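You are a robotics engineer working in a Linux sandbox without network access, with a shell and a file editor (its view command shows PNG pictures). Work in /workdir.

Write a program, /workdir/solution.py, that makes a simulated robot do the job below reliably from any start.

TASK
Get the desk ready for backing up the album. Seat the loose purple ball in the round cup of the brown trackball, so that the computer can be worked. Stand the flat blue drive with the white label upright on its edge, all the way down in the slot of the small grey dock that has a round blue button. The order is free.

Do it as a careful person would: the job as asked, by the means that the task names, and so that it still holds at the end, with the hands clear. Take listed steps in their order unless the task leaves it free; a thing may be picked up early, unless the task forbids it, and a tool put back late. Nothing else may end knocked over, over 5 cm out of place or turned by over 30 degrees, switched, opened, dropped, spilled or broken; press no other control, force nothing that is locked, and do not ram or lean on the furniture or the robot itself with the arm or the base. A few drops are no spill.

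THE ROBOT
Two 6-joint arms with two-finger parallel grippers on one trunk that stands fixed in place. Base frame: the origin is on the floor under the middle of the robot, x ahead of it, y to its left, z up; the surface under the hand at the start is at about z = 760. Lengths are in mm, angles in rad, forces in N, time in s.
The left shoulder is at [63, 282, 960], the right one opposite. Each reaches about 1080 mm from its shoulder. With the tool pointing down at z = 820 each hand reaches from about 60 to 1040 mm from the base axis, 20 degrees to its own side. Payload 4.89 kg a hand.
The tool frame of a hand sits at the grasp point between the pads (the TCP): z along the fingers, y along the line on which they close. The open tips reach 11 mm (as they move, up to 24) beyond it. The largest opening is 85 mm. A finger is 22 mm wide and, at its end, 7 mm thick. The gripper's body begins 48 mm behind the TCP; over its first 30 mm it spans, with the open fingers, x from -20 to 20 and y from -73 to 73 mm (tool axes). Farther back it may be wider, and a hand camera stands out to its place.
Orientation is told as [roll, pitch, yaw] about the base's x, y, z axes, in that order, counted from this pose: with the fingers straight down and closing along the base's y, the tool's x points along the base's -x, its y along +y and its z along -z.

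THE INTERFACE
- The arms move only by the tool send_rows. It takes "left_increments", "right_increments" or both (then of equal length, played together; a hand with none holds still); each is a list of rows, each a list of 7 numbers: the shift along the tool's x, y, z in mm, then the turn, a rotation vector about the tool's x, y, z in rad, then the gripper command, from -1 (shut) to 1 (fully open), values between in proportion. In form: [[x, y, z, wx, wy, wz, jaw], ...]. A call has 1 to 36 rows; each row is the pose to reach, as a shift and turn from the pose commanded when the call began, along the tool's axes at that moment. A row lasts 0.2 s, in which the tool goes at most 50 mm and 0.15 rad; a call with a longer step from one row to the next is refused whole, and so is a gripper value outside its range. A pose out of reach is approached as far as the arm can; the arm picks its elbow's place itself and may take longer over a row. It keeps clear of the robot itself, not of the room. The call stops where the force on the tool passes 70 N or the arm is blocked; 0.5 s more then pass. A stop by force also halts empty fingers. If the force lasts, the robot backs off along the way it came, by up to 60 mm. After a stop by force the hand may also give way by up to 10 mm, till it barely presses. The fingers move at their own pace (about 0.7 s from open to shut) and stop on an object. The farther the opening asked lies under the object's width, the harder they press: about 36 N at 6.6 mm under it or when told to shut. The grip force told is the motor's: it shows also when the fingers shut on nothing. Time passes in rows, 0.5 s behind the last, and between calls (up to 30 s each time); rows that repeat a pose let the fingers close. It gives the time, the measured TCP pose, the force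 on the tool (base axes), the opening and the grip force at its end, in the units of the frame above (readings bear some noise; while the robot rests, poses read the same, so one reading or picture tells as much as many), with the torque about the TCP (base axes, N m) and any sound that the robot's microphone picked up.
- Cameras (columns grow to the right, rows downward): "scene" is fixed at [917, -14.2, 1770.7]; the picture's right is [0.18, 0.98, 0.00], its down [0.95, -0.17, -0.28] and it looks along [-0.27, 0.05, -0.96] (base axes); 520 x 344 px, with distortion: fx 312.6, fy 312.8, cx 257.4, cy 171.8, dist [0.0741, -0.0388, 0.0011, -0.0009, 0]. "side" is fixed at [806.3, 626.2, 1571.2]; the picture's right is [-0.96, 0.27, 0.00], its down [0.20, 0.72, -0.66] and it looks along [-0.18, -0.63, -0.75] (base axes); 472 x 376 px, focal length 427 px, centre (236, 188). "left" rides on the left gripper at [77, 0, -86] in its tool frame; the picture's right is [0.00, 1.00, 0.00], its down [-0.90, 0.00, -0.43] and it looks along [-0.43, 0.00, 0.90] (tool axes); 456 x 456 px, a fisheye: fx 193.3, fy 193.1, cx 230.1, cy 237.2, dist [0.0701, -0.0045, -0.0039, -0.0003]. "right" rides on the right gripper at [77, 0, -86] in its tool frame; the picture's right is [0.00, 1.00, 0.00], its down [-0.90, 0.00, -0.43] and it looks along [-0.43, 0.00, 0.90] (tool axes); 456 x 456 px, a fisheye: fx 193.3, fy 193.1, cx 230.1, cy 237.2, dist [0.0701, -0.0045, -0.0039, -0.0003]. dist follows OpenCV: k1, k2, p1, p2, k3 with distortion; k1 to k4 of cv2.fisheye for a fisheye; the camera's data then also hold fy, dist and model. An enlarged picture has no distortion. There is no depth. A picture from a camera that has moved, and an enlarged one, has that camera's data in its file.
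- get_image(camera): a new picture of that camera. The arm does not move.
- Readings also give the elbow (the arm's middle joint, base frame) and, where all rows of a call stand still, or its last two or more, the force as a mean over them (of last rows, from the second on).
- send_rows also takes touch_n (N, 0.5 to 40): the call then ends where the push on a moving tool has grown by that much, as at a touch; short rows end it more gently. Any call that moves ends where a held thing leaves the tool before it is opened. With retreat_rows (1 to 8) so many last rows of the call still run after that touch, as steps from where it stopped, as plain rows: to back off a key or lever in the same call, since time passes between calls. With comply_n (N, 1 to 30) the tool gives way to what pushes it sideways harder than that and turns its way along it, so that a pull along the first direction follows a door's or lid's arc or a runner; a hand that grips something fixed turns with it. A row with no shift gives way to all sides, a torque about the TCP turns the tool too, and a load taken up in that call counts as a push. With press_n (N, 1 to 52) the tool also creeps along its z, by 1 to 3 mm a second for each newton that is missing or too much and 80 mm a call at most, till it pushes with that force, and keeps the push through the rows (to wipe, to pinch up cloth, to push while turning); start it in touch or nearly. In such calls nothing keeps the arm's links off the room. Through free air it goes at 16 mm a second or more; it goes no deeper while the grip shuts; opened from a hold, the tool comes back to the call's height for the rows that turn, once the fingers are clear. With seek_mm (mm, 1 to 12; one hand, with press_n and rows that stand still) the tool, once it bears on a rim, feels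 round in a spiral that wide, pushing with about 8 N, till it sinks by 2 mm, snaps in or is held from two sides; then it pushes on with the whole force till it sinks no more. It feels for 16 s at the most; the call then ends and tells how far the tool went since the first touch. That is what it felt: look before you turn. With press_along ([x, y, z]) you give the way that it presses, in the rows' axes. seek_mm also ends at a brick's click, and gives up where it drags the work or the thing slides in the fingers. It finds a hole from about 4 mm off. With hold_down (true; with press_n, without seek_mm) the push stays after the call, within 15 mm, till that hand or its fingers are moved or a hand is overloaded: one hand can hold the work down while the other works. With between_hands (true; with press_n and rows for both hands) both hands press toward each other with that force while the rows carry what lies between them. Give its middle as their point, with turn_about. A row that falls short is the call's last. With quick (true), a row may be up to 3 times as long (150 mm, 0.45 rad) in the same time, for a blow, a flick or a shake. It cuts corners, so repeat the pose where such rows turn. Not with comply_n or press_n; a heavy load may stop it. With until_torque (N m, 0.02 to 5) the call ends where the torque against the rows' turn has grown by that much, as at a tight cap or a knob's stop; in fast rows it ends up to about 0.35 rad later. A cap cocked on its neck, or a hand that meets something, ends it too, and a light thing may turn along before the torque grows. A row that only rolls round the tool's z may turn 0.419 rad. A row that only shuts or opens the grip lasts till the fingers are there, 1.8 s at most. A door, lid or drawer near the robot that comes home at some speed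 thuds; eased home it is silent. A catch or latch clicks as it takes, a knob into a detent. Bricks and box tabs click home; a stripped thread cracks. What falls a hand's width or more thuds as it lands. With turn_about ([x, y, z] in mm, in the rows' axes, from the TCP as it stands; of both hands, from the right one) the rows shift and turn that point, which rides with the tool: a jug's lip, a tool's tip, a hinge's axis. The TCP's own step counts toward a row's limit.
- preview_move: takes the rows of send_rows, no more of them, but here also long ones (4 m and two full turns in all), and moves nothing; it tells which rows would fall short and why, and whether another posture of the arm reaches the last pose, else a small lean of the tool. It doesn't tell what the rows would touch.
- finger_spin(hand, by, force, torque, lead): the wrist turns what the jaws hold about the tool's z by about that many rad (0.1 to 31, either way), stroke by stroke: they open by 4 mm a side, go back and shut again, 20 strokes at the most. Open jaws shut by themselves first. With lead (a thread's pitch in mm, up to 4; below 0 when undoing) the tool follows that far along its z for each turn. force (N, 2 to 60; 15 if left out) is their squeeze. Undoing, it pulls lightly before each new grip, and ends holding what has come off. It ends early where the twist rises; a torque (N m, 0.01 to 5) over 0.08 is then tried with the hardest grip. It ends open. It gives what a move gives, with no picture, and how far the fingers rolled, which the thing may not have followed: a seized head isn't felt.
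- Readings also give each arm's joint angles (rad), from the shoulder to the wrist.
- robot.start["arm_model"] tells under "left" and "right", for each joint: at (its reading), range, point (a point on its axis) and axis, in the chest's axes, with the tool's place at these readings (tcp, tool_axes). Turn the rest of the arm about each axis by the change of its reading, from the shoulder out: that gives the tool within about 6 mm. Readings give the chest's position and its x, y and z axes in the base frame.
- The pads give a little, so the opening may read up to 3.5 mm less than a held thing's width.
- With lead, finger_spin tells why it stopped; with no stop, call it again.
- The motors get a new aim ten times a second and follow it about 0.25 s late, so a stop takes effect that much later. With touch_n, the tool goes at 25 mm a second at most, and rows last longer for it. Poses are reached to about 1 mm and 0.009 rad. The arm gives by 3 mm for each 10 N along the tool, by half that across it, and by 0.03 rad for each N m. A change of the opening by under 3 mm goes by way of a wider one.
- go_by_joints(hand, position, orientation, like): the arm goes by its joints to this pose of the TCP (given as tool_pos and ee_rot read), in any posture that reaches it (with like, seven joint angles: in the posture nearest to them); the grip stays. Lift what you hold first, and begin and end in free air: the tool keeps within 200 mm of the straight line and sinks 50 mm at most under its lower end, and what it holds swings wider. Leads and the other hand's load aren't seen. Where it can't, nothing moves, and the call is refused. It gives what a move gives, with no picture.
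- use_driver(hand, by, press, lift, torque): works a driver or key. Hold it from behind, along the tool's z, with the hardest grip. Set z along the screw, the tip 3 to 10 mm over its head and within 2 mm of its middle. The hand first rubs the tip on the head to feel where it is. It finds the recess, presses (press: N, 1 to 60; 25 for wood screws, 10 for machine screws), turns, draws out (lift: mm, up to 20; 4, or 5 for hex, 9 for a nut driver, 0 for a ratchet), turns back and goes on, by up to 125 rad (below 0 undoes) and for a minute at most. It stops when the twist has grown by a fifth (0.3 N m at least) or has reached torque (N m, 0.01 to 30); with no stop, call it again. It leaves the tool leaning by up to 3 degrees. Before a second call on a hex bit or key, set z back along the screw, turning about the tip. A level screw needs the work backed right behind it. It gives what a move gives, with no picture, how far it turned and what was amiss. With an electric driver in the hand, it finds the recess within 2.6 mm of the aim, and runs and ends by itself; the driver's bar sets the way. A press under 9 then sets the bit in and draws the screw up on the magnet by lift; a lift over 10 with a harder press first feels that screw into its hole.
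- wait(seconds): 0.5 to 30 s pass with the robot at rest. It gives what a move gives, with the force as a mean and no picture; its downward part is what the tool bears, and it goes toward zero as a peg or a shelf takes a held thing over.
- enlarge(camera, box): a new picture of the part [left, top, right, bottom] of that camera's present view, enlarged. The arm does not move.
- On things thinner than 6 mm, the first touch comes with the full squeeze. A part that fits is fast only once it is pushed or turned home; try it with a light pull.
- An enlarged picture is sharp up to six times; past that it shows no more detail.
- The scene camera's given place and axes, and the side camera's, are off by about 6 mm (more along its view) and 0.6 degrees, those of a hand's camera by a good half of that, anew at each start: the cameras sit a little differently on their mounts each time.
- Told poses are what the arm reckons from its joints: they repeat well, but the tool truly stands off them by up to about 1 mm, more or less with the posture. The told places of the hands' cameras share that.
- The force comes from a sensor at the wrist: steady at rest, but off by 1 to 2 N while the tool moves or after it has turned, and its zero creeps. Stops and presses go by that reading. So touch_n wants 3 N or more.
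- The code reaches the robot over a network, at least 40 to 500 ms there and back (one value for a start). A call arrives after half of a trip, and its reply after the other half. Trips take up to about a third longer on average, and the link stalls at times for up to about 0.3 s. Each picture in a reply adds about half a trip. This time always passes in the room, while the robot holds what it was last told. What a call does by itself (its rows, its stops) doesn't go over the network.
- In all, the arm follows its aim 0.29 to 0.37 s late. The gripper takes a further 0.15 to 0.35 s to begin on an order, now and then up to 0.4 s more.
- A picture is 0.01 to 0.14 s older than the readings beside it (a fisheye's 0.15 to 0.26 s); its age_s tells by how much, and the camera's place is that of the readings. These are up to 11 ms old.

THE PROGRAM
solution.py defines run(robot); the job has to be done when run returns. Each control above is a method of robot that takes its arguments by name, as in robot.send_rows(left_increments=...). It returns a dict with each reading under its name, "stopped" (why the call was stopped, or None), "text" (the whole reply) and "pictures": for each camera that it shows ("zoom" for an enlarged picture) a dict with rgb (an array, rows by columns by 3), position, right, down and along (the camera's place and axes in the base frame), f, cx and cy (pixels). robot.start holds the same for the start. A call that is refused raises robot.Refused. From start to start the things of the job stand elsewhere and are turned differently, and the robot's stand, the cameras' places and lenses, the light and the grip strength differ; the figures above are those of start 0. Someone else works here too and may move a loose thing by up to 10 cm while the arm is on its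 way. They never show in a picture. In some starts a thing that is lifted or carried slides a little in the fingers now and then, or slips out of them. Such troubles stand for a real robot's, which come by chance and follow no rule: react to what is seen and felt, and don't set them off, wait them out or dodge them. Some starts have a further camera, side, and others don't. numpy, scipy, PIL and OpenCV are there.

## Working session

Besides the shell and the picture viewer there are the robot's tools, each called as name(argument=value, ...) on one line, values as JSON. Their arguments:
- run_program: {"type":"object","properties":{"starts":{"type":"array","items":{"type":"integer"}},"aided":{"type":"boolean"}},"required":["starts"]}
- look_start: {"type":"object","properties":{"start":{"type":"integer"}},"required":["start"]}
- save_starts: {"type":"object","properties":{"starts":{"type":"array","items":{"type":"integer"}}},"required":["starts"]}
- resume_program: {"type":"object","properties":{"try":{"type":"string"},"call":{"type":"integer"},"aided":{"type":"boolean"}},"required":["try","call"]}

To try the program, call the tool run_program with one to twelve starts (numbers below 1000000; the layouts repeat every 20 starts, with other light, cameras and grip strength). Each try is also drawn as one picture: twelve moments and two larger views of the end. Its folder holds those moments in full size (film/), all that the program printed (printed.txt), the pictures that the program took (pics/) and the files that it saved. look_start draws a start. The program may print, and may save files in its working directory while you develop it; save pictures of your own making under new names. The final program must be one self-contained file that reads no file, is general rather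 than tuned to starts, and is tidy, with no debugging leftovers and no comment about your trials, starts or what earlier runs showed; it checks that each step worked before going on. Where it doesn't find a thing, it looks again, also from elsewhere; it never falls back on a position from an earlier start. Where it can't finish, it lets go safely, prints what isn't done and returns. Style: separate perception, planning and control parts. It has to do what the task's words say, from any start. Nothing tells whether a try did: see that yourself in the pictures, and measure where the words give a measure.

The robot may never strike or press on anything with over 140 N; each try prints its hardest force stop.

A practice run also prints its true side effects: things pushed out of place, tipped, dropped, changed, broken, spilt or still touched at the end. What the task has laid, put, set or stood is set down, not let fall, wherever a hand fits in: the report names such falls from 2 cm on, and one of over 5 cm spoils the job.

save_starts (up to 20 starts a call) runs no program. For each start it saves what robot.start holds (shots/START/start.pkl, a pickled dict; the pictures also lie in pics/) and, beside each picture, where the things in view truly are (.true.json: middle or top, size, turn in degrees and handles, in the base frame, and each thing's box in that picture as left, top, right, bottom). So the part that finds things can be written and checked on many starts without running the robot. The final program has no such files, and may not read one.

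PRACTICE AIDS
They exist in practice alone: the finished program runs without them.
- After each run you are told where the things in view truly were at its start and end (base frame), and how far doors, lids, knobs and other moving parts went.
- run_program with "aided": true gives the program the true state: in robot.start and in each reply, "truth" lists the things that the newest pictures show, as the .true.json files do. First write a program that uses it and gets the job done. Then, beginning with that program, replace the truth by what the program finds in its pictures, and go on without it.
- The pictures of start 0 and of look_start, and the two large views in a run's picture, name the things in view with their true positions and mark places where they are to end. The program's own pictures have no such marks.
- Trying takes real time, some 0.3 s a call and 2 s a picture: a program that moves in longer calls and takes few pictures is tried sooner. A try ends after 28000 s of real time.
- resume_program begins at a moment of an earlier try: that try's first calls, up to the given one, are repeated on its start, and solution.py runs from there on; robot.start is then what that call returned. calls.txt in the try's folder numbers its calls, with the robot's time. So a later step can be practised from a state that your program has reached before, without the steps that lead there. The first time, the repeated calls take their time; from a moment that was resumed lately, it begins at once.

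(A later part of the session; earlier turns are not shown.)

run_program(starts=[100,101,102,103,104,105,106,107,108,109])

```text
start 100: the program ran to its end; ended at 345 s after 117 calls; force stops 0; side effects: none; picture: runs/018_start100/film.png
truly, at the start (base frame, mm): trackball ball middle [653.0, 322.0, 787.0], turned -81.0 degrees; trackball cup top [803.0, 255.0, 768.0], turned -90.0 degrees; backup drive middle [975.0, 14.0, 765.0], turned 42.0 degrees; drive dock bay top [816.0, -210.0, 773.0], turned -90.0 degrees; cassette lid middle [552.0, -222.0, 815.0], turned to 0.3 degrees (shut 0.0, open 100.0); tape rewind key middle [458.0, -178.0, 810.0], slid to -0.0 (shut 0.0, open 3.0); tape play key middle [458.0, -222.0, 810.0], slid to -0.0 (shut 0.0, open 3.0); tape eject key middle [501.0, -274.0, 815.0], turned to -0.0 degrees (shut 0.0, open 12.0); cassette player middle [562.0, -222.0, 787.0], turned -90.0 degrees; tape stop key middle [458.0, -266.0, 810.0], slid to -0.0 (shut 0.0, open 3.0); cassette middle [610.0, -40.0, 766.0], turned -102.0 degrees; cassette middle [490.0, -30.0, 766.0], turned -83.0 degrees; main click button middle [757.0, 283.0, 776.0], slid to -0.0 (shut 0.0, open 1.0); menu click button middle [760.0, 221.0, 776.0], slid to -0.0 (shut 0.0, open 1.0); copy button middle [774.0, -182.0, 808.0], slid to -0.0 (shut 0.0, open 2.0); trackball middle [798.0, 252.0, 776.0], turned -88.0 degrees
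truly, at the end (base frame, mm): trackball ball middle [803.0, 255.0, 795.0], turned -88.0 degrees; trackball cup top [803.0, 255.0, 768.0], turned -90.0 degrees; backup drive middle [816.0, -210.0, 823.0], turned -90.0 degrees; drive dock bay top [816.0, -210.0, 773.0], turned -90.0 degrees; tape stop key middle [458.0, -266.0, 810.0], slid to -0.0 (shut 0.0, open 3.0); tape play key middle [458.0, -222.0, 810.0], slid to -0.0 (shut 0.0, open 3.0); tape eject key middle [501.0, -274.0, 815.0], turned to -0.0 degrees (shut 0.0, open 12.0); tape rewind key middle [458.0, -178.0, 810.0], slid to -0.0 (shut 0.0, open 3.0); cassette lid middle [552.0, -222.0, 815.0], turned to 0.3 degrees (shut 0.0, open 100.0); cassette player middle [562.0, -222.0, 787.0], turned -90.0 degrees; cassette middle [490.0, -30.0, 766.0], turned -83.0 degrees; cassette middle [610.0, -40.0, 766.0], turned -102.0 degrees
truly, parts that move: cassette lid turns from 0 (shut) to 100 (open) degrees: 0.3 at the start, 0.3 to 0.3 on the way, 0.3 at the end; tape rewind key slides from 0 (shut) to 3 (open) mm: -0 at the start, -0 to -0 on the way, -0 at the end; tape play key slides from 0 (shut) to 3 (open) mm: -0 at the start, -0 to -0 on the way, -0 at the end; tape eject key turns from 0 (shut) to 12 (open) degrees: -0 at the start, -0 to -0 on the way, -0 at the end; tape stop key slides from 0 (shut) to 3 (open) mm: -0 at the start, -0 to -0 on the way, -0 at the end; main click button slides from 0 (shut) to 1 (open) mm: -0 at the start, -0 to -0 on the way, -0 at the end; menu click button slides from 0 (shut) to 1 (open) mm: -0 at the start, -0 to -0 on the way, -0 at the end; copy button slides from 0 (shut) to 2 (open) mm: -0 at the start, -0 to -0 on the way, -0 at the end
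Setback: something is in the fingers' way to the drive.
Done: the ball is in the cup and the drive stands in the dock.

start 101: the program ran to its end; ended at 247 s after 95 calls; force stops 0; side effects: none; picture: runs/018_start101/film.png
truly, at the start (base frame, mm): trackball ball middle [627.0, 319.0, 787.0], turned -17.0 degrees; trackball cup top [853.0, 305.0, 768.0], turned -90.0 degrees; backup drive middle [966.0, 85.0, 765.0], turned -90.0 degrees; drive dock bay top [866.0, -160.0, 773.0], turned -90.0 degrees; cassette lid middle [602.0, -172.0, 815.0], turned to 0.3 degrees (shut 0.0, open 100.0); tape eject key middle [551.0, -224.0, 815.0], turned to -0.0 degrees (shut 0.0, open 12.0); tape stop key middle [508.0, -216.0, 810.0], slid to -0.0 (shut 0.0, open 3.0); tape play key middle [508.0, -172.0, 810.0], slid to -0.0 (shut 0.0, open 3.0); cassette player middle [612.0, -172.0, 787.0], turned -90.0 degrees; tape rewind key middle [508.0, -128.0, 810.0], slid to -0.0 (shut 0.0, open 3.0); copy button middle [824.0, -132.0, 808.0], slid to -0.0 (shut 0.0, open 2.0); cassette middle [660.0, 10.0, 766.0], turned -102.0 degrees; cassette middle [540.0, 20.0, 766.0], turned -83.0 degrees; drive dock middle [850.0, -160.0, 783.0], turned -90.0 degrees; player lead middle [853.0, -247.0, 766.0]; main click button middle [807.0, 333.0, 776.0], slid to -0.0 (shut 0.0, open 1.0)
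truly, at the end (base frame, mm): trackball ball middle [853.0, 305.0, 795.0], turned -22.0 degrees; trackball cup top [853.0, 305.0, 768.0], turned -90.0 degrees; backup drive middle [866.0, -159.0, 823.0], turned -89.0 degrees; drive dock bay top [866.0, -160.0, 773.0], turned -90.0 degrees; tape stop key middle [508.0, -216.0, 810.0], slid to -0.0 (shut 0.0, open 3.0); tape play key middle [508.0, -172.0, 810.0], slid to -0.0 (shut 0.0, open 3.0); tape eject key middle [551.0, -224.0, 815.0], turned to -0.0 degrees (shut 0.0, open 12.0); tape rewind key middle [508.0, -128.0, 810.0], slid to -0.0 (shut 0.0, open 3.0); cassette lid middle [602.0, -172.0, 815.0], turned to 0.3 degrees (shut 0.0, open 100.0); cassette player middle [612.0, -172.0, 787.0], turned -90.0 degrees; cassette middle [540.0, 20.0, 766.0], turned -83.0 degrees
truly, parts that move: cassette lid turns from 0 (shut) to 100 (open) degrees: 0.3 at the start, 0.3 to 0.3 on the way, 0.3 at the end; tape eject key turns from 0 (shut) to 12 (open) degrees: -0 at the start, -0 to -0 on the way, -0 at the end; tape stop key slides from 0 (shut) to 3 (open) mm: -0 at the start, -0 to -0 on the way, -0 at the end; tape play key slides from 0 (shut) to 3 (open) mm: -0 at the start, -0 to -0 on the way, -0 at the end; tape rewind key slides from 0 (shut) to 3 (open) mm: -0 at the start, -0 to -0 on the way, -0 at the end; copy button slides from 0 (shut) to 2 (open) mm: -0 at the start, -0 to -0 on the way, -0 at the end; main click button slides from 0 (shut) to 1 (open) mm: -0 at the start, -0 to -0 on the way, -0 at the end; menu click button slides from 0 (shut) to 1 (open) mm: -0 at the start, -0 to -0 on the way, -0 at the end
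Done: the ball is in the cup and the drive stands in the dock.

start 102: the program ran to its end; ended at 298 s after 115 calls; force stops 0; side effects: none; picture: runs/018_start102/film.png
truly, at the start (base frame, mm): trackball ball middle [684.0, 238.0, 787.0], turned 98.0 degrees; trackball cup top [853.0, 205.0, 768.0], turned -90.0 degrees; backup drive middle [906.0, 10.0, 765.0], turned -22.0 degrees; drive dock bay top [866.0, -260.0, 773.0], turned -90.0 degrees; cassette lid middle [602.0, -272.0, 815.0], turned to 0.3 degrees (shut 0.0, open 100.0); tape eject key middle [551.0, -324.0, 815.0], turned to -0.0 degrees (shut 0.0, open 12.0); cassette player middle [612.0, -272.0, 787.0], turned -90.0 degrees; tape stop key middle [508.0, -316.0, 810.0], slid to -0.0 (shut 0.0, open 3.0); tape play key middle [508.0, -272.0, 810.0], slid to -0.0 (shut 0.0, open 3.0); tape rewind key middle [508.0, -228.0, 810.0], slid to -0.0 (shut 0.0, open 3.0); copy button middle [824.0, -232.0, 808.0], slid to -0.0 (shut 0.0, open 2.0); main click button middle [807.0, 233.0, 776.0], slid to -0.0 (shut 0.0, open 1.0); drive dock middle [850.0, -260.0, 783.0], turned -90.0 degrees; menu click button middle [810.0, 171.0, 776.0], slid to -0.0 (shut 0.0, open 1.0); cassette middle [660.0, -90.0, 766.0], turned -102.0 degrees; player lead middle [853.0, -347.0, 766.0]
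truly, at the end (base frame, mm): trackball ball middle [853.0, 205.0, 795.0], turned 97.0 degrees; trackball cup top [853.0, 205.0, 768.0], turned -90.0 degrees; backup drive middle [865.0, -259.0, 823.0], turned -90.0 degrees; drive dock bay top [866.0, -260.0, 773.0], turned -90.0 degrees; tape play key middle [508.0, -272.0, 810.0], slid to -0.0 (shut 0.0, open 3.0); tape stop key middle [508.0, -316.0, 810.0], slid to -0.0 (shut 0.0, open 3.0); tape rewind key middle [508.0, -228.0, 810.0], slid to -0.0 (shut 0.0, open 3.0); tape eject key middle [551.0, -324.0, 815.0], turned to -0.0 degrees (shut 0.0, open 12.0); cassette lid middle [602.0, -272.0, 815.0], turned to 0.3 degrees (shut 0.0, open 100.0); cassette player middle [612.0, -272.0, 787.0], turned -90.0 degrees; cassette middle [540.0, -80.0, 766.0], turned -83.0 degrees; cassette middle [660.0, -90.0, 766.0], turned -102.0 degrees
truly, parts that move: cassette lid turns from 0 (shut) to 100 (open) degrees: 0.3 at the start, 0.3 to 0.3 on the way, 0.3 at the end; tape eject key turns from 0 (shut) to 12 (open) degrees: -0 at the start, -0 to -0 on the way, -0 at the end; tape stop key slides from 0 (shut) to 3 (open) mm: -0 at the start, -0 to -0 on the way, -0 at the end; tape play key slides from 0 (shut) to 3 (open) mm: -0 at the start, -0 to -0 on the way, -0 at the end; tape rewind key slides from 0 (shut) to 3 (open) mm: -0 at the start, -0 to -0 on the way, -0 at the end; copy button slides from 0 (shut) to 2 (open) mm: -0 at the start, -0 to -0 on the way, -0 at the end; main click button slides from 0 (shut) to 1 (open) mm: -0 at the start, -0 to -0 on the way, -0 at the end; menu click button slides from 0 (shut) to 1 (open) mm: -0 at the start, -0 to -0 on the way, -0 at the end
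Setback: what the right hand held has slipped out.
Done: the ball is in the cup and the drive stands in the dock.

start 103: the program ran to its end; ended at 296 s after 111 calls; force stops 0; side effects: none; picture: runs/018_start103/film.png
truly, at the start (base frame, mm): trackball ball middle [502.0, 273.0, 787.0], turned -114.0 degrees; trackball cup top [803.0, 305.0, 768.0], turned -90.0 degrees; backup drive middle [972.0, 19.0, 765.0], turned 100.0 degrees; drive dock bay top [816.0, -160.0, 773.0], turned -90.0 degrees; cassette lid middle [552.0, -172.0, 815.0], turned to 0.3 degrees (shut 0.0, open 100.0); cassette player middle [562.0, -172.0, 787.0], turned -90.0 degrees; tape eject key middle [501.0, -224.0, 815.0], turned to -0.0 degrees (shut 0.0, open 12.0); copy button middle [774.0, -132.0, 808.0], slid to -0.0 (shut 0.0, open 2.0); tape rewind key middle [458.0, -128.0, 810.0], slid to -0.0 (shut 0.0, open 3.0); tape play key middle [458.0, -172.0, 810.0], slid to -0.0 (shut 0.0, open 3.0); cassette middle [610.0, 10.0, 766.0], turned -102.0 degrees; tape stop key middle [458.0, -216.0, 810.0], slid to -0.0 (shut 0.0, open 3.0); drive dock middle [800.0, -160.0, 783.0], turned -90.0 degrees; main click button middle [757.0, 333.0, 776.0], slid to -0.0 (shut 0.0, open 1.0); keypad enter key middle [788.0, 562.0, 767.0], slid to -0.0 (shut 0.0, open 1.0); keypad full-stop key middle [788.0, 581.0, 767.0], slid to -0.0 (shut 0.0, open 1.0)
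truly, at the end (base frame, mm): trackball ball middle [803.0, 305.0, 795.0], turned -111.0 degrees; trackball cup top [803.0, 305.0, 768.0], turned -90.0 degrees; backup drive middle [816.0, -160.0, 823.0], turned -90.0 degrees; drive dock bay top [816.0, -160.0, 773.0], turned -90.0 degrees; tape stop key middle [458.0, -216.0, 810.0], slid to -0.0 (shut 0.0, open 3.0); tape eject key middle [501.0, -224.0, 815.0], turned to -0.0 degrees (shut 0.0, open 12.0); tape play key middle [458.0, -172.0, 810.0], slid to -0.0 (shut 0.0, open 3.0); tape rewind key middle [458.0, -128.0, 810.0], slid to -0.0 (shut 0.0, open 3.0); cassette lid middle [552.0, -172.0, 815.0], turned to 0.3 degrees (shut 0.0, open 100.0); cassette player middle [562.0, -172.0, 787.0], turned -90.0 degrees; cassette middle [490.0, 20.0, 766.0], turned -83.0 degrees
truly, parts that move: cassette lid turns from 0 (shut) to 100 (open) degrees: 0.3 at the start, 0.3 to 0.3 on the way, 0.3 at the end; tape eject key turns from 0 (shut) to 12 (open) degrees: -0 at the start, -0 to -0 on the way, -0 at the end; copy button slides from 0 (shut) to 2 (open) mm: -0 at the start, -0 to -0 on the way, -0 at the end; tape rewind key slides from 0 (shut) to 3 (open) mm: -0 at the start, -0 to -0 on the way, -0 at the end; tape play key slides from 0 (shut) to 3 (open) mm: -0 at the start, -0 to -0 on the way, -0 at the end; tape stop key slides from 0 (shut) to 3 (open) mm: -0 at the start, -0 to -0 on the way, -0 at the end; main click button slides from 0 (shut) to 1 (open) mm: -0 at the start, -0 to -0 on the way, -0 at the end; keypad enter key slides from 0 (shut) to 1 (open) mm: -0 at the start, -0 to -0 on the way, -0 at the end
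Setback: something is in the fingers' way to the drive.
Done: the ball is in the cup and the drive stands in the dock.

start 104: the program ran to its end; ended at 374 s after 138 calls; force stops 0; side effects: none; picture: runs/018_start104/film.png
truly, at the start (base frame, mm): trackball ball middle [506.0, 328.0, 787.0], turned -120.0 degrees; trackball cup top [853.0, 255.0, 768.0], turned -90.0 degrees; backup drive middle [875.0, -29.0, 765.0], turned 88.0 degrees; drive dock bay top [866.0, -210.0, 773.0], turned -90.0 degrees; cassette lid middle [602.0, -222.0, 815.0], turned to 0.3 degrees (shut 0.0, open 100.0); tape eject key middle [551.0, -274.0, 815.0], turned to -0.0 degrees (shut 0.0, open 12.0); cassette player middle [612.0, -222.0, 787.0], turned -90.0 degrees; copy button middle [824.0, -182.0, 808.0], slid to -0.0 (shut 0.0, open 2.0); tape stop key middle [508.0, -266.0, 810.0], slid to -0.0 (shut 0.0, open 3.0); tape play key middle [508.0, -222.0, 810.0], slid to -0.0 (shut 0.0, open 3.0); tape rewind key middle [508.0, -178.0, 810.0], slid to -0.0 (shut 0.0, open 3.0); drive dock middle [850.0, -210.0, 783.0], turned -90.0 degrees; player lead middle [853.0, -297.0, 766.0]; cassette middle [660.0, -40.0, 766.0], turned -102.0 degrees; dock lead middle [945.0, -247.0, 767.0]; main click button middle [807.0, 283.0, 776.0], slid to -0.0 (shut 0.0, open 1.0)
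truly, at the end (base frame, mm): trackball ball middle [853.0, 255.0, 795.0], turned -125.0 degrees; trackball cup top [853.0, 255.0, 768.0], turned -90.0 degrees; backup drive middle [866.0, -211.0, 823.0], turned -90.0 degrees; drive dock bay top [866.0, -210.0, 773.0], turned -90.0 degrees; tape stop key middle [508.0, -266.0, 810.0], slid to -0.0 (shut 0.0, open 3.0); tape play key middle [508.0, -222.0, 810.0], slid to -0.0 (shut 0.0, open 3.0); tape eject key middle [551.0, -274.0, 815.0], turned to -0.0 degrees (shut 0.0, open 12.0); tape rewind key middle [508.0, -178.0, 810.0], slid to -0.0 (shut 0.0, open 3.0); cassette lid middle [602.0, -222.0, 815.0], turned to 0.3 degrees (shut 0.0, open 100.0); cassette player middle [612.0, -222.0, 787.0], turned -90.0 degrees; cassette middle [540.0, -30.0, 766.0], turned -83.0 degrees
truly, parts that move: cassette lid turns from 0 (shut) to 100 (open) degrees: 0.3 at the start, 0.3 to 0.3 on the way, 0.3 at the end; tape eject key turns from 0 (shut) to 12 (open) degrees: -0 at the start, -0 to -0 on the way, -0 at the end; copy button slides from 0 (shut) to 2 (open) mm: -0 at the start, -0 to -0 on the way, -0 at the end; tape stop key slides from 0 (shut) to 3 (open) mm: -0 at the start, -0 to -0 on the way, -0 at the end; tape play key slides from 0 (shut) to 3 (open) mm: -0 at the start, -0 to -0 on the way, -0 at the end; tape rewind key slides from 0 (shut) to 3 (open) mm: -0 at the start, -0 to -0 on the way, -0 at the end; main click button slides from 0 (shut) to 1 (open) mm: -0 at the start, -0 to -0 on the way, -0 at the end; menu click button slides from 0 (shut) to 1 (open) mm: -0 at the start, -0 to -0 on the way, -0 at the end
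Setback: what the right hand held has slipped out.
Setback: the fingers shut to 0 mm instead of 70 mm.
Done: the ball is in the cup and the drive stands in the dock.

start 105: the program ran to its end; ended at 371 s after 124 calls; force stops 0; side effects: none; picture: runs/018_start105/film.png
truly, at the start (base frame, mm): trackball ball middle [695.0, 421.0, 787.0], turned 11.0 degrees; trackball cup top [803.0, 255.0, 768.0], turned -90.0 degrees; backup drive middle [965.0, -66.0, 765.0], turned -31.0 degrees; drive dock bay top [816.0, -210.0, 773.0], turned -90.0 degrees; cassette lid middle [552.0, -222.0, 815.0], turned to 0.3 degrees (shut 0.0, open 100.0); tape rewind key middle [458.0, -178.0, 810.0], slid to -0.0 (shut 0.0, open 3.0); tape play key middle [458.0, -222.0, 810.0], slid to -0.0 (shut 0.0, open 3.0); tape eject key middle [501.0, -274.0, 815.0], turned to -0.0 degrees (shut 0.0, open 12.0); cassette player middle [562.0, -222.0, 787.0], turned -90.0 degrees; tape stop key middle [458.0, -266.0, 810.0], slid to -0.0 (shut 0.0, open 3.0); main click button middle [757.0, 283.0, 776.0], slid to -0.0 (shut 0.0, open 1.0); cassette middle [610.0, -40.0, 766.0], turned -102.0 degrees; cassette middle [490.0, -30.0, 766.0], turned -83.0 degrees; menu click button middle [760.0, 221.0, 776.0], slid to -0.0 (shut 0.0, open 1.0); trackball middle [798.0, 252.0, 776.0], turned -88.0 degrees; trackpad click plate middle [836.0, 415.0, 768.0], slid to -0.0 (shut 0.0, open 1.0)
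truly, at the end (base frame, mm): trackball ball middle [803.0, 255.0, 795.0], turned -3.0 degrees; trackball cup top [803.0, 255.0, 768.0], turned -90.0 degrees; backup drive middle [816.0, -209.0, 823.0], turned -90.0 degrees; drive dock bay top [816.0, -210.0, 773.0], turned -90.0 degrees; tape stop key middle [458.0, -266.0, 810.0], slid to -0.0 (shut 0.0, open 3.0); tape play key middle [458.0, -222.0, 810.0], slid to -0.0 (shut 0.0, open 3.0); tape eject key middle [501.0, -274.0, 815.0], turned to -0.0 degrees (shut 0.0, open 12.0); tape rewind key middle [458.0, -178.0, 810.0], slid to -0.0 (shut 0.0, open 3.0); cassette lid middle [552.0, -222.0, 815.0], turned to 0.3 degrees (shut 0.0, open 100.0); cassette player middle [562.0, -222.0, 787.0], turned -90.0 degrees; cassette middle [490.0, -30.0, 766.0], turned -83.0 degrees; cassette middle [610.0, -40.0, 766.0], turned -102.0 degrees
truly, parts that move: cassette lid turns from 0 (shut) to 100 (open) degrees: 0.3 at the start, 0.3 to 0.3 on the way, 0.3 at the end; tape rewind key slides from 0 (shut) to 3 (open) mm: -0 at the start, -0 to -0 on the way, -0 at the end; tape play key slides from 0 (shut) to 3 (open) mm: -0 at the start, -0 to -0 on the way, -0 at the end; tape eject key turns from 0 (shut) to 12 (open) degrees: -0 at the start, -0 to -0 on the way, -0 at the end; tape stop key slides from 0 (shut) to 3 (open) mm: -0 at the start, -0 to -0 on the way, -0 at the end; main click button slides from 0 (shut) to 1 (open) mm: -0 at the start, -0 to -0 on the way, -0 at the end; menu click button slides from 0 (shut) to 1 (open) mm: -0 at the start, -0 to -0 on the way, -0 at the end; trackpad click plate slides from 0 (shut) to 1 (open) mm: -0 at the start, -0 to -0 on the way, -0 at the end
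Setback: something is in the fingers' way to the drive.
Setback: what the right hand held has slipped out.
Done: the ball is in the cup and the drive stands in the dock.

start 106: the program ran to its end; ended at 372 s after 137 calls; force stops 0; side effects: none; picture: runs/018_start106/film.png
truly, at the start (base frame, mm): trackball ball middle [514.0, 287.0, 787.0], turned -150.0 degrees; trackball cup top [803.0, 305.0, 768.0], turned -90.0 degrees; backup drive middle [793.0, 23.0, 765.0], turned 72.0 degrees; drive dock bay top [816.0, -160.0, 773.0], turned -90.0 degrees; cassette lid middle [552.0, -172.0, 815.0], turned to 0.3 degrees (shut 0.0, open 100.0); main click button middle [757.0, 333.0, 776.0], slid to -0.0 (shut 0.0, open 1.0); tape eject key middle [501.0, -224.0, 815.0], turned to -0.0 degrees (shut 0.0, open 12.0); tape rewind key middle [458.0, -128.0, 810.0], slid to -0.0 (shut 0.0, open 3.0); tape play key middle [458.0, -172.0, 810.0], slid to -0.0 (shut 0.0, open 3.0); menu click button middle [760.0, 271.0, 776.0], slid to -0.0 (shut 0.0, open 1.0); tape stop key middle [458.0, -216.0, 810.0], slid to -0.0 (shut 0.0, open 3.0); cassette player middle [562.0, -172.0, 787.0], turned -90.0 degrees; trackball middle [798.0, 302.0, 776.0], turned -88.0 degrees; trackpad click plate middle [836.0, 465.0, 768.0], slid to -0.0 (shut 0.0, open 1.0); trackpad middle [838.0, 465.0, 765.0], turned -90.0 degrees; keypad enter key middle [788.0, 562.0, 767.0], slid to -0.0 (shut 0.0, open 1.0)
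truly, at the end (base frame, mm): trackball ball middle [803.0, 305.0, 795.0], turned -155.0 degrees; trackball cup top [803.0, 305.0, 768.0], turned -90.0 degrees; backup drive middle [816.0, -160.0, 823.0], turned -90.0 degrees; drive dock bay top [816.0, -160.0, 773.0], turned -90.0 degrees; tape stop key middle [458.0, -216.0, 810.0], slid to -0.0 (shut 0.0, open 3.0); tape eject key middle [501.0, -224.0, 815.0], turned to -0.0 degrees (shut 0.0, open 12.0); tape play key middle [458.0, -172.0, 810.0], slid to -0.0 (shut 0.0, open 3.0); tape rewind key middle [458.0, -128.0, 810.0], slid to -0.0 (shut 0.0, open 3.0); cassette lid middle [552.0, -172.0, 815.0], turned to 0.3 degrees (shut 0.0, open 100.0); cassette player middle [562.0, -172.0, 787.0], turned -90.0 degrees; cassette middle [490.0, 20.0, 766.0], turned -83.0 degrees
truly, parts that move: cassette lid turns from 0 (shut) to 100 (open) degrees: 0.3 at the start, 0.3 to 0.3 on the way, 0.3 at the end; main click button slides from 0 (shut) to 1 (open) mm: -0 at the start, -0 to -0 on the way, -0 at the end; tape eject key turns from 0 (shut) to 12 (open) degrees: -0 at the start, -0 to -0 on the way, -0 at the end; tape rewind key slides from 0 (shut) to 3 (open) mm: -0 at the start, -0 to -0 on the way, -0 at the end; tape play key slides from 0 (shut) to 3 (open) mm: -0 at the start, -0 to -0 on the way, -0 at the end; menu click button slides from 0 (shut) to 1 (open) mm: -0 at the start, -0 to -0 on the way, -0 at the end; tape stop key slides from 0 (shut) to 3 (open) mm: -0 at the start, -0 to -0 on the way, -0 at the end; trackpad click plate slides from 0 (shut) to 1 (open) mm: -0 at the start, -0 to -0 on the way, -0 at the end
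Setback: what the left hand held has slipped out.
Setback: what the right hand held has slipped out.
Done: the ball is in the cup and the drive stands in the dock.

start 107: the program ran to its end; ended at 269 s after 97 calls; force stops 0; side effects: none; picture: runs/018_start107/film.png
truly, at the start (base frame, mm): trackball ball middle [492.0, 279.0, 787.0], turned 121.0 degrees; trackball cup top [853.0, 305.0, 768.0], turned -90.0 degrees; backup drive middle [821.0, -3.0, 765.0], turned -8.0 degrees; drive dock bay top [866.0, -160.0, 773.0], turned -90.0 degrees; main click button middle [807.0, 333.0, 776.0], slid to -0.0 (shut 0.0, open 1.0); menu click button middle [810.0, 271.0, 776.0], slid to -0.0 (shut 0.0, open 1.0); tape rewind key middle [508.0, -128.0, 810.0], slid to -0.0 (shut 0.0, open 3.0); cassette lid middle [602.0, -172.0, 815.0], turned to 0.3 degrees (shut 0.0, open 100.0); tape play key middle [508.0, -172.0, 810.0], slid to -0.0 (shut 0.0, open 3.0); tape eject key middle [551.0, -224.0, 815.0], turned to -0.0 degrees (shut 0.0, open 12.0); tape stop key middle [508.0, -216.0, 810.0], slid to -0.0 (shut 0.0, open 3.0); trackball middle [848.0, 302.0, 776.0], turned -88.0 degrees; cassette player middle [612.0, -172.0, 787.0], turned -90.0 degrees; trackpad click plate middle [886.0, 465.0, 768.0], slid to -0.0 (shut 0.0, open 1.0); trackpad middle [888.0, 465.0, 765.0], turned -90.0 degrees; cassette middle [540.0, 20.0, 766.0], turned -83.0 degrees
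truly, at the end (base frame, mm): trackball ball middle [853.0, 305.0, 795.0], turned 175.0 degrees; trackball cup top [853.0, 305.0, 768.0], turned -90.0 degrees; backup drive middle [866.0, -160.0, 823.0], turned -89.0 degrees; drive dock bay top [866.0, -160.0, 773.0], turned -90.0 degrees; tape stop key middle [508.0, -216.0, 810.0], slid to -0.0 (shut 0.0, open 3.0); tape play key middle [508.0, -172.0, 810.0], slid to -0.0 (shut 0.0, open 3.0); tape eject key middle [551.0, -224.0, 815.0], turned to -0.0 degrees (shut 0.0, open 12.0); tape rewind key middle [508.0, -128.0, 810.0], slid to -0.0 (shut 0.0, open 3.0); cassette lid middle [602.0, -172.0, 815.0], turned to 0.3 degrees (shut 0.0, open 100.0); cassette player middle [612.0, -172.0, 787.0], turned -90.0 degrees; cassette middle [540.0, 20.0, 766.0], turned -83.0 degrees
truly, parts that move: main click button slides from 0 (shut) to 1 (open) mm: -0 at the start, -0 to -0 on the way, -0 at the end; menu click button slides from 0 (shut) to 1 (open) mm: -0 at the start, -0 to -0 on the way, -0 at the end; tape rewind key slides from 0 (shut) to 3 (open) mm: -0 at the start, -0 to -0 on the way, -0 at the end; cassette lid turns from 0 (shut) to 100 (open) degrees: 0.3 at the start, 0.3 to 0.3 on the way, 0.3 at the end; tape play key slides from 0 (shut) to 3 (open) mm: -0 at the start, -0 to -0 on the way, -0 at the end; tape eject key turns from 0 (shut) to 12 (open) degrees: -0 at the start, -0 to -0 on the way, -0 at the end; tape stop key slides from 0 (shut) to 3 (open) mm: -0 at the start, -0 to -0 on the way, -0 at the end; trackpad click plate slides from 0 (shut) to 1 (open) mm: -0 at the start, -0 to -0 on the way, -0 at the end
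Done: the ball is in the cup and the drive stands in the dock.

start 108: the program ran to its end; ended at 324 s after 119 calls; force stops 0; side effects: none; picture: runs/018_start108/film.png
truly, at the start (base frame, mm): trackball ball middle [487.0, 203.0, 787.0], turned -30.0 degrees; trackball cup top [803.0, 255.0, 768.0], turned -90.0 degrees; backup drive middle [835.0, 67.0, 765.0], turned 5.0 degrees; drive dock bay top [816.0, -210.0, 773.0], turned -90.0 degrees; cassette lid middle [552.0, -222.0, 815.0], turned to 0.3 degrees (shut 0.0, open 100.0); main click button middle [757.0, 283.0, 776.0], slid to -0.0 (shut 0.0, open 1.0); menu click button middle [760.0, 221.0, 776.0], slid to -0.0 (shut 0.0, open 1.0); tape eject key middle [501.0, -274.0, 815.0], turned to -0.0 degrees (shut 0.0, open 12.0); cassette player middle [562.0, -222.0, 787.0], turned -90.0 degrees; tape rewind key middle [458.0, -178.0, 810.0], slid to -0.0 (shut 0.0, open 3.0); trackball middle [798.0, 252.0, 776.0], turned -88.0 degrees; tape play key middle [458.0, -222.0, 810.0], slid to -0.0 (shut 0.0, open 3.0); tape stop key middle [458.0, -266.0, 810.0], slid to -0.0 (shut 0.0, open 3.0); trackpad click plate middle [836.0, 415.0, 768.0], slid to -0.0 (shut 0.0, open 1.0); copy button middle [774.0, -182.0, 808.0], slid to -0.0 (shut 0.0, open 2.0); trackpad middle [838.0, 415.0, 765.0], turned -90.0 degrees
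truly, at the end (base frame, mm): trackball ball middle [803.0, 255.0, 795.0], turned -21.0 degrees; trackball cup top [803.0, 255.0, 768.0], turned -90.0 degrees; backup drive middle [816.0, -209.0, 823.0], turned -90.0 degrees; drive dock bay top [816.0, -210.0, 773.0], turned -90.0 degrees; tape stop key middle [458.0, -266.0, 810.0], slid to -0.0 (shut 0.0, open 3.0); tape play key middle [458.0, -222.0, 810.0], slid to -0.0 (shut 0.0, open 3.0); tape eject key middle [501.0, -274.0, 815.0], turned to -0.0 degrees (shut 0.0, open 12.0); tape rewind key middle [458.0, -178.0, 810.0], slid to -0.0 (shut 0.0, open 3.0); cassette lid middle [552.0, -222.0, 815.0], turned to 0.3 degrees (shut 0.0, open 100.0); cassette player middle [562.0, -222.0, 787.0], turned -90.0 degrees; cassette middle [490.0, -30.0, 766.0], turned -83.0 degrees; cassette middle [610.0, -40.0, 766.0], turned -102.0 degrees
truly, parts that move: cassette lid turns from 0 (shut) to 100 (open) degrees: 0.3 at the start, 0.3 to 0.3 on the way, 0.3 at the end; main click button slides from 0 (shut) to 1 (open) mm: -0 at the start, -0 to -0 on the way, -0 at the end; menu click button slides from 0 (shut) to 1 (open) mm: -0 at the start, -0 to -0 on the way, -0 at the end; tape eject key turns from 0 (shut) to 12 (open) degrees: -0 at the start, -0 to -0 on the way, -0 at the end; tape rewind key slides from 0 (shut) to 3 (open) mm: -0 at the start, -0 to -0 on the way, -0 at the end; tape play key slides from 0 (shut) to 3 (open) mm: -0 at the start, -0 to -0 on the way, -0 at the end; tape stop key slides from 0 (shut) to 3 (open) mm: -0 at the start, -0 to -0 on the way, -0 at the end; trackpad click plate slides from 0 (shut) to 1 (open) mm: -0 at the start, -0 to -0 on the way, -0 at the end
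Setback: what the left hand held has slipped out.
Done: the ball is in the cup and the drive stands in the dock.

start 109: the program ran to its end; ended at 258 s after 94 calls; force stops 0; side effects: none; picture: runs/018_start109/film.png
truly, at the start (base frame, mm): trackball ball middle [596.0, 125.0, 787.0], turned -59.0 degrees; trackball cup top [803.0, 205.0, 768.0], turned -90.0 degrees; backup drive middle [910.0, -24.0, 765.0], turned 112.0 degrees; drive dock bay top [816.0, -260.0, 773.0], turned -90.0 degrees; copy button middle [774.0, -232.0, 808.0], slid to -0.0 (shut 0.0, open 2.0); cassette lid middle [552.0, -272.0, 815.0], turned to 0.3 degrees (shut 0.0, open 100.0); drive dock middle [800.0, -260.0, 783.0], turned -90.0 degrees; cassette player middle [562.0, -272.0, 787.0], turned -90.0 degrees; player lead middle [803.0, -347.0, 766.0]; tape eject key middle [501.0, -324.0, 815.0], turned to -0.0 degrees (shut 0.0, open 12.0); main click button middle [757.0, 233.0, 776.0], slid to -0.0 (shut 0.0, open 1.0); tape stop key middle [458.0, -316.0, 810.0], slid to -0.0 (shut 0.0, open 3.0); tape play key middle [458.0, -272.0, 810.0], slid to -0.0 (shut 0.0, open 3.0); dock lead middle [895.0, -297.0, 767.0]; tape rewind key middle [458.0, -228.0, 810.0], slid to -0.0 (shut 0.0, open 3.0); menu click button middle [760.0, 171.0, 776.0], slid to -0.0 (shut 0.0, open 1.0)
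truly, at the end (base frame, mm): trackball ball middle [803.0, 205.0, 795.0], turned -48.0 degrees; trackball cup top [803.0, 205.0, 768.0], turned -90.0 degrees; backup drive middle [816.0, -260.0, 823.0], turned -90.0 degrees; drive dock bay top [816.0, -260.0, 773.0], turned -90.0 degrees; tape play key middle [458.0, -272.0, 810.0], slid to -0.0 (shut 0.0, open 3.0); tape stop key middle [458.0, -316.0, 810.0], slid to -0.0 (shut 0.0, open 3.0); tape rewind key middle [458.0, -228.0, 810.0], slid to -0.0 (shut 0.0, open 3.0); tape eject key middle [501.0, -324.0, 815.0], turned to -0.0 degrees (shut 0.0, open 12.0); cassette lid middle [552.0, -272.0, 815.0], turned to 0.3 degrees (shut 0.0, open 100.0); cassette player middle [562.0, -272.0, 787.0], turned -90.0 degrees; cassette middle [490.0, -80.0, 766.0], turned -83.0 degrees; cassette middle [610.0, -90.0, 766.0], turned -102.0 degrees
truly, parts that move: copy button slides from 0 (shut) to 2 (open) mm: -0 at the start, -0 to -0 on the way, -0 at the end; cassette lid turns from 0 (shut) to 100 (open) degrees: 0.3 at the start, 0.3 to 0.3 on the way, 0.3 at the end; tape eject key turns from 0 (shut) to 12 (open) degrees: -0 at the start, -0 to -0 on the way, -0 at the end; main click button slides from 0 (shut) to 1 (open) mm: -0 at the start, -0 to -0 on the way, -0 at the end; tape stop key slides from 0 (shut) to 3 (open) mm: -0 at the start, -0 to -0 on the way, -0 at the end; tape play key slides from 0 (shut) to 3 (open) mm: -0 at the start, -0 to -0 on the way, -0 at the end; tape rewind key slides from 0 (shut) to 3 (open) mm: -0 at the start, -0 to -0 on the way, -0 at the end; menu click button slides from 0 (shut) to 1 (open) mm: -0 at the start, -0 to -0 on the way, -0 at the end
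Done: the ball is in the cup and the drive stands in the dock.
```

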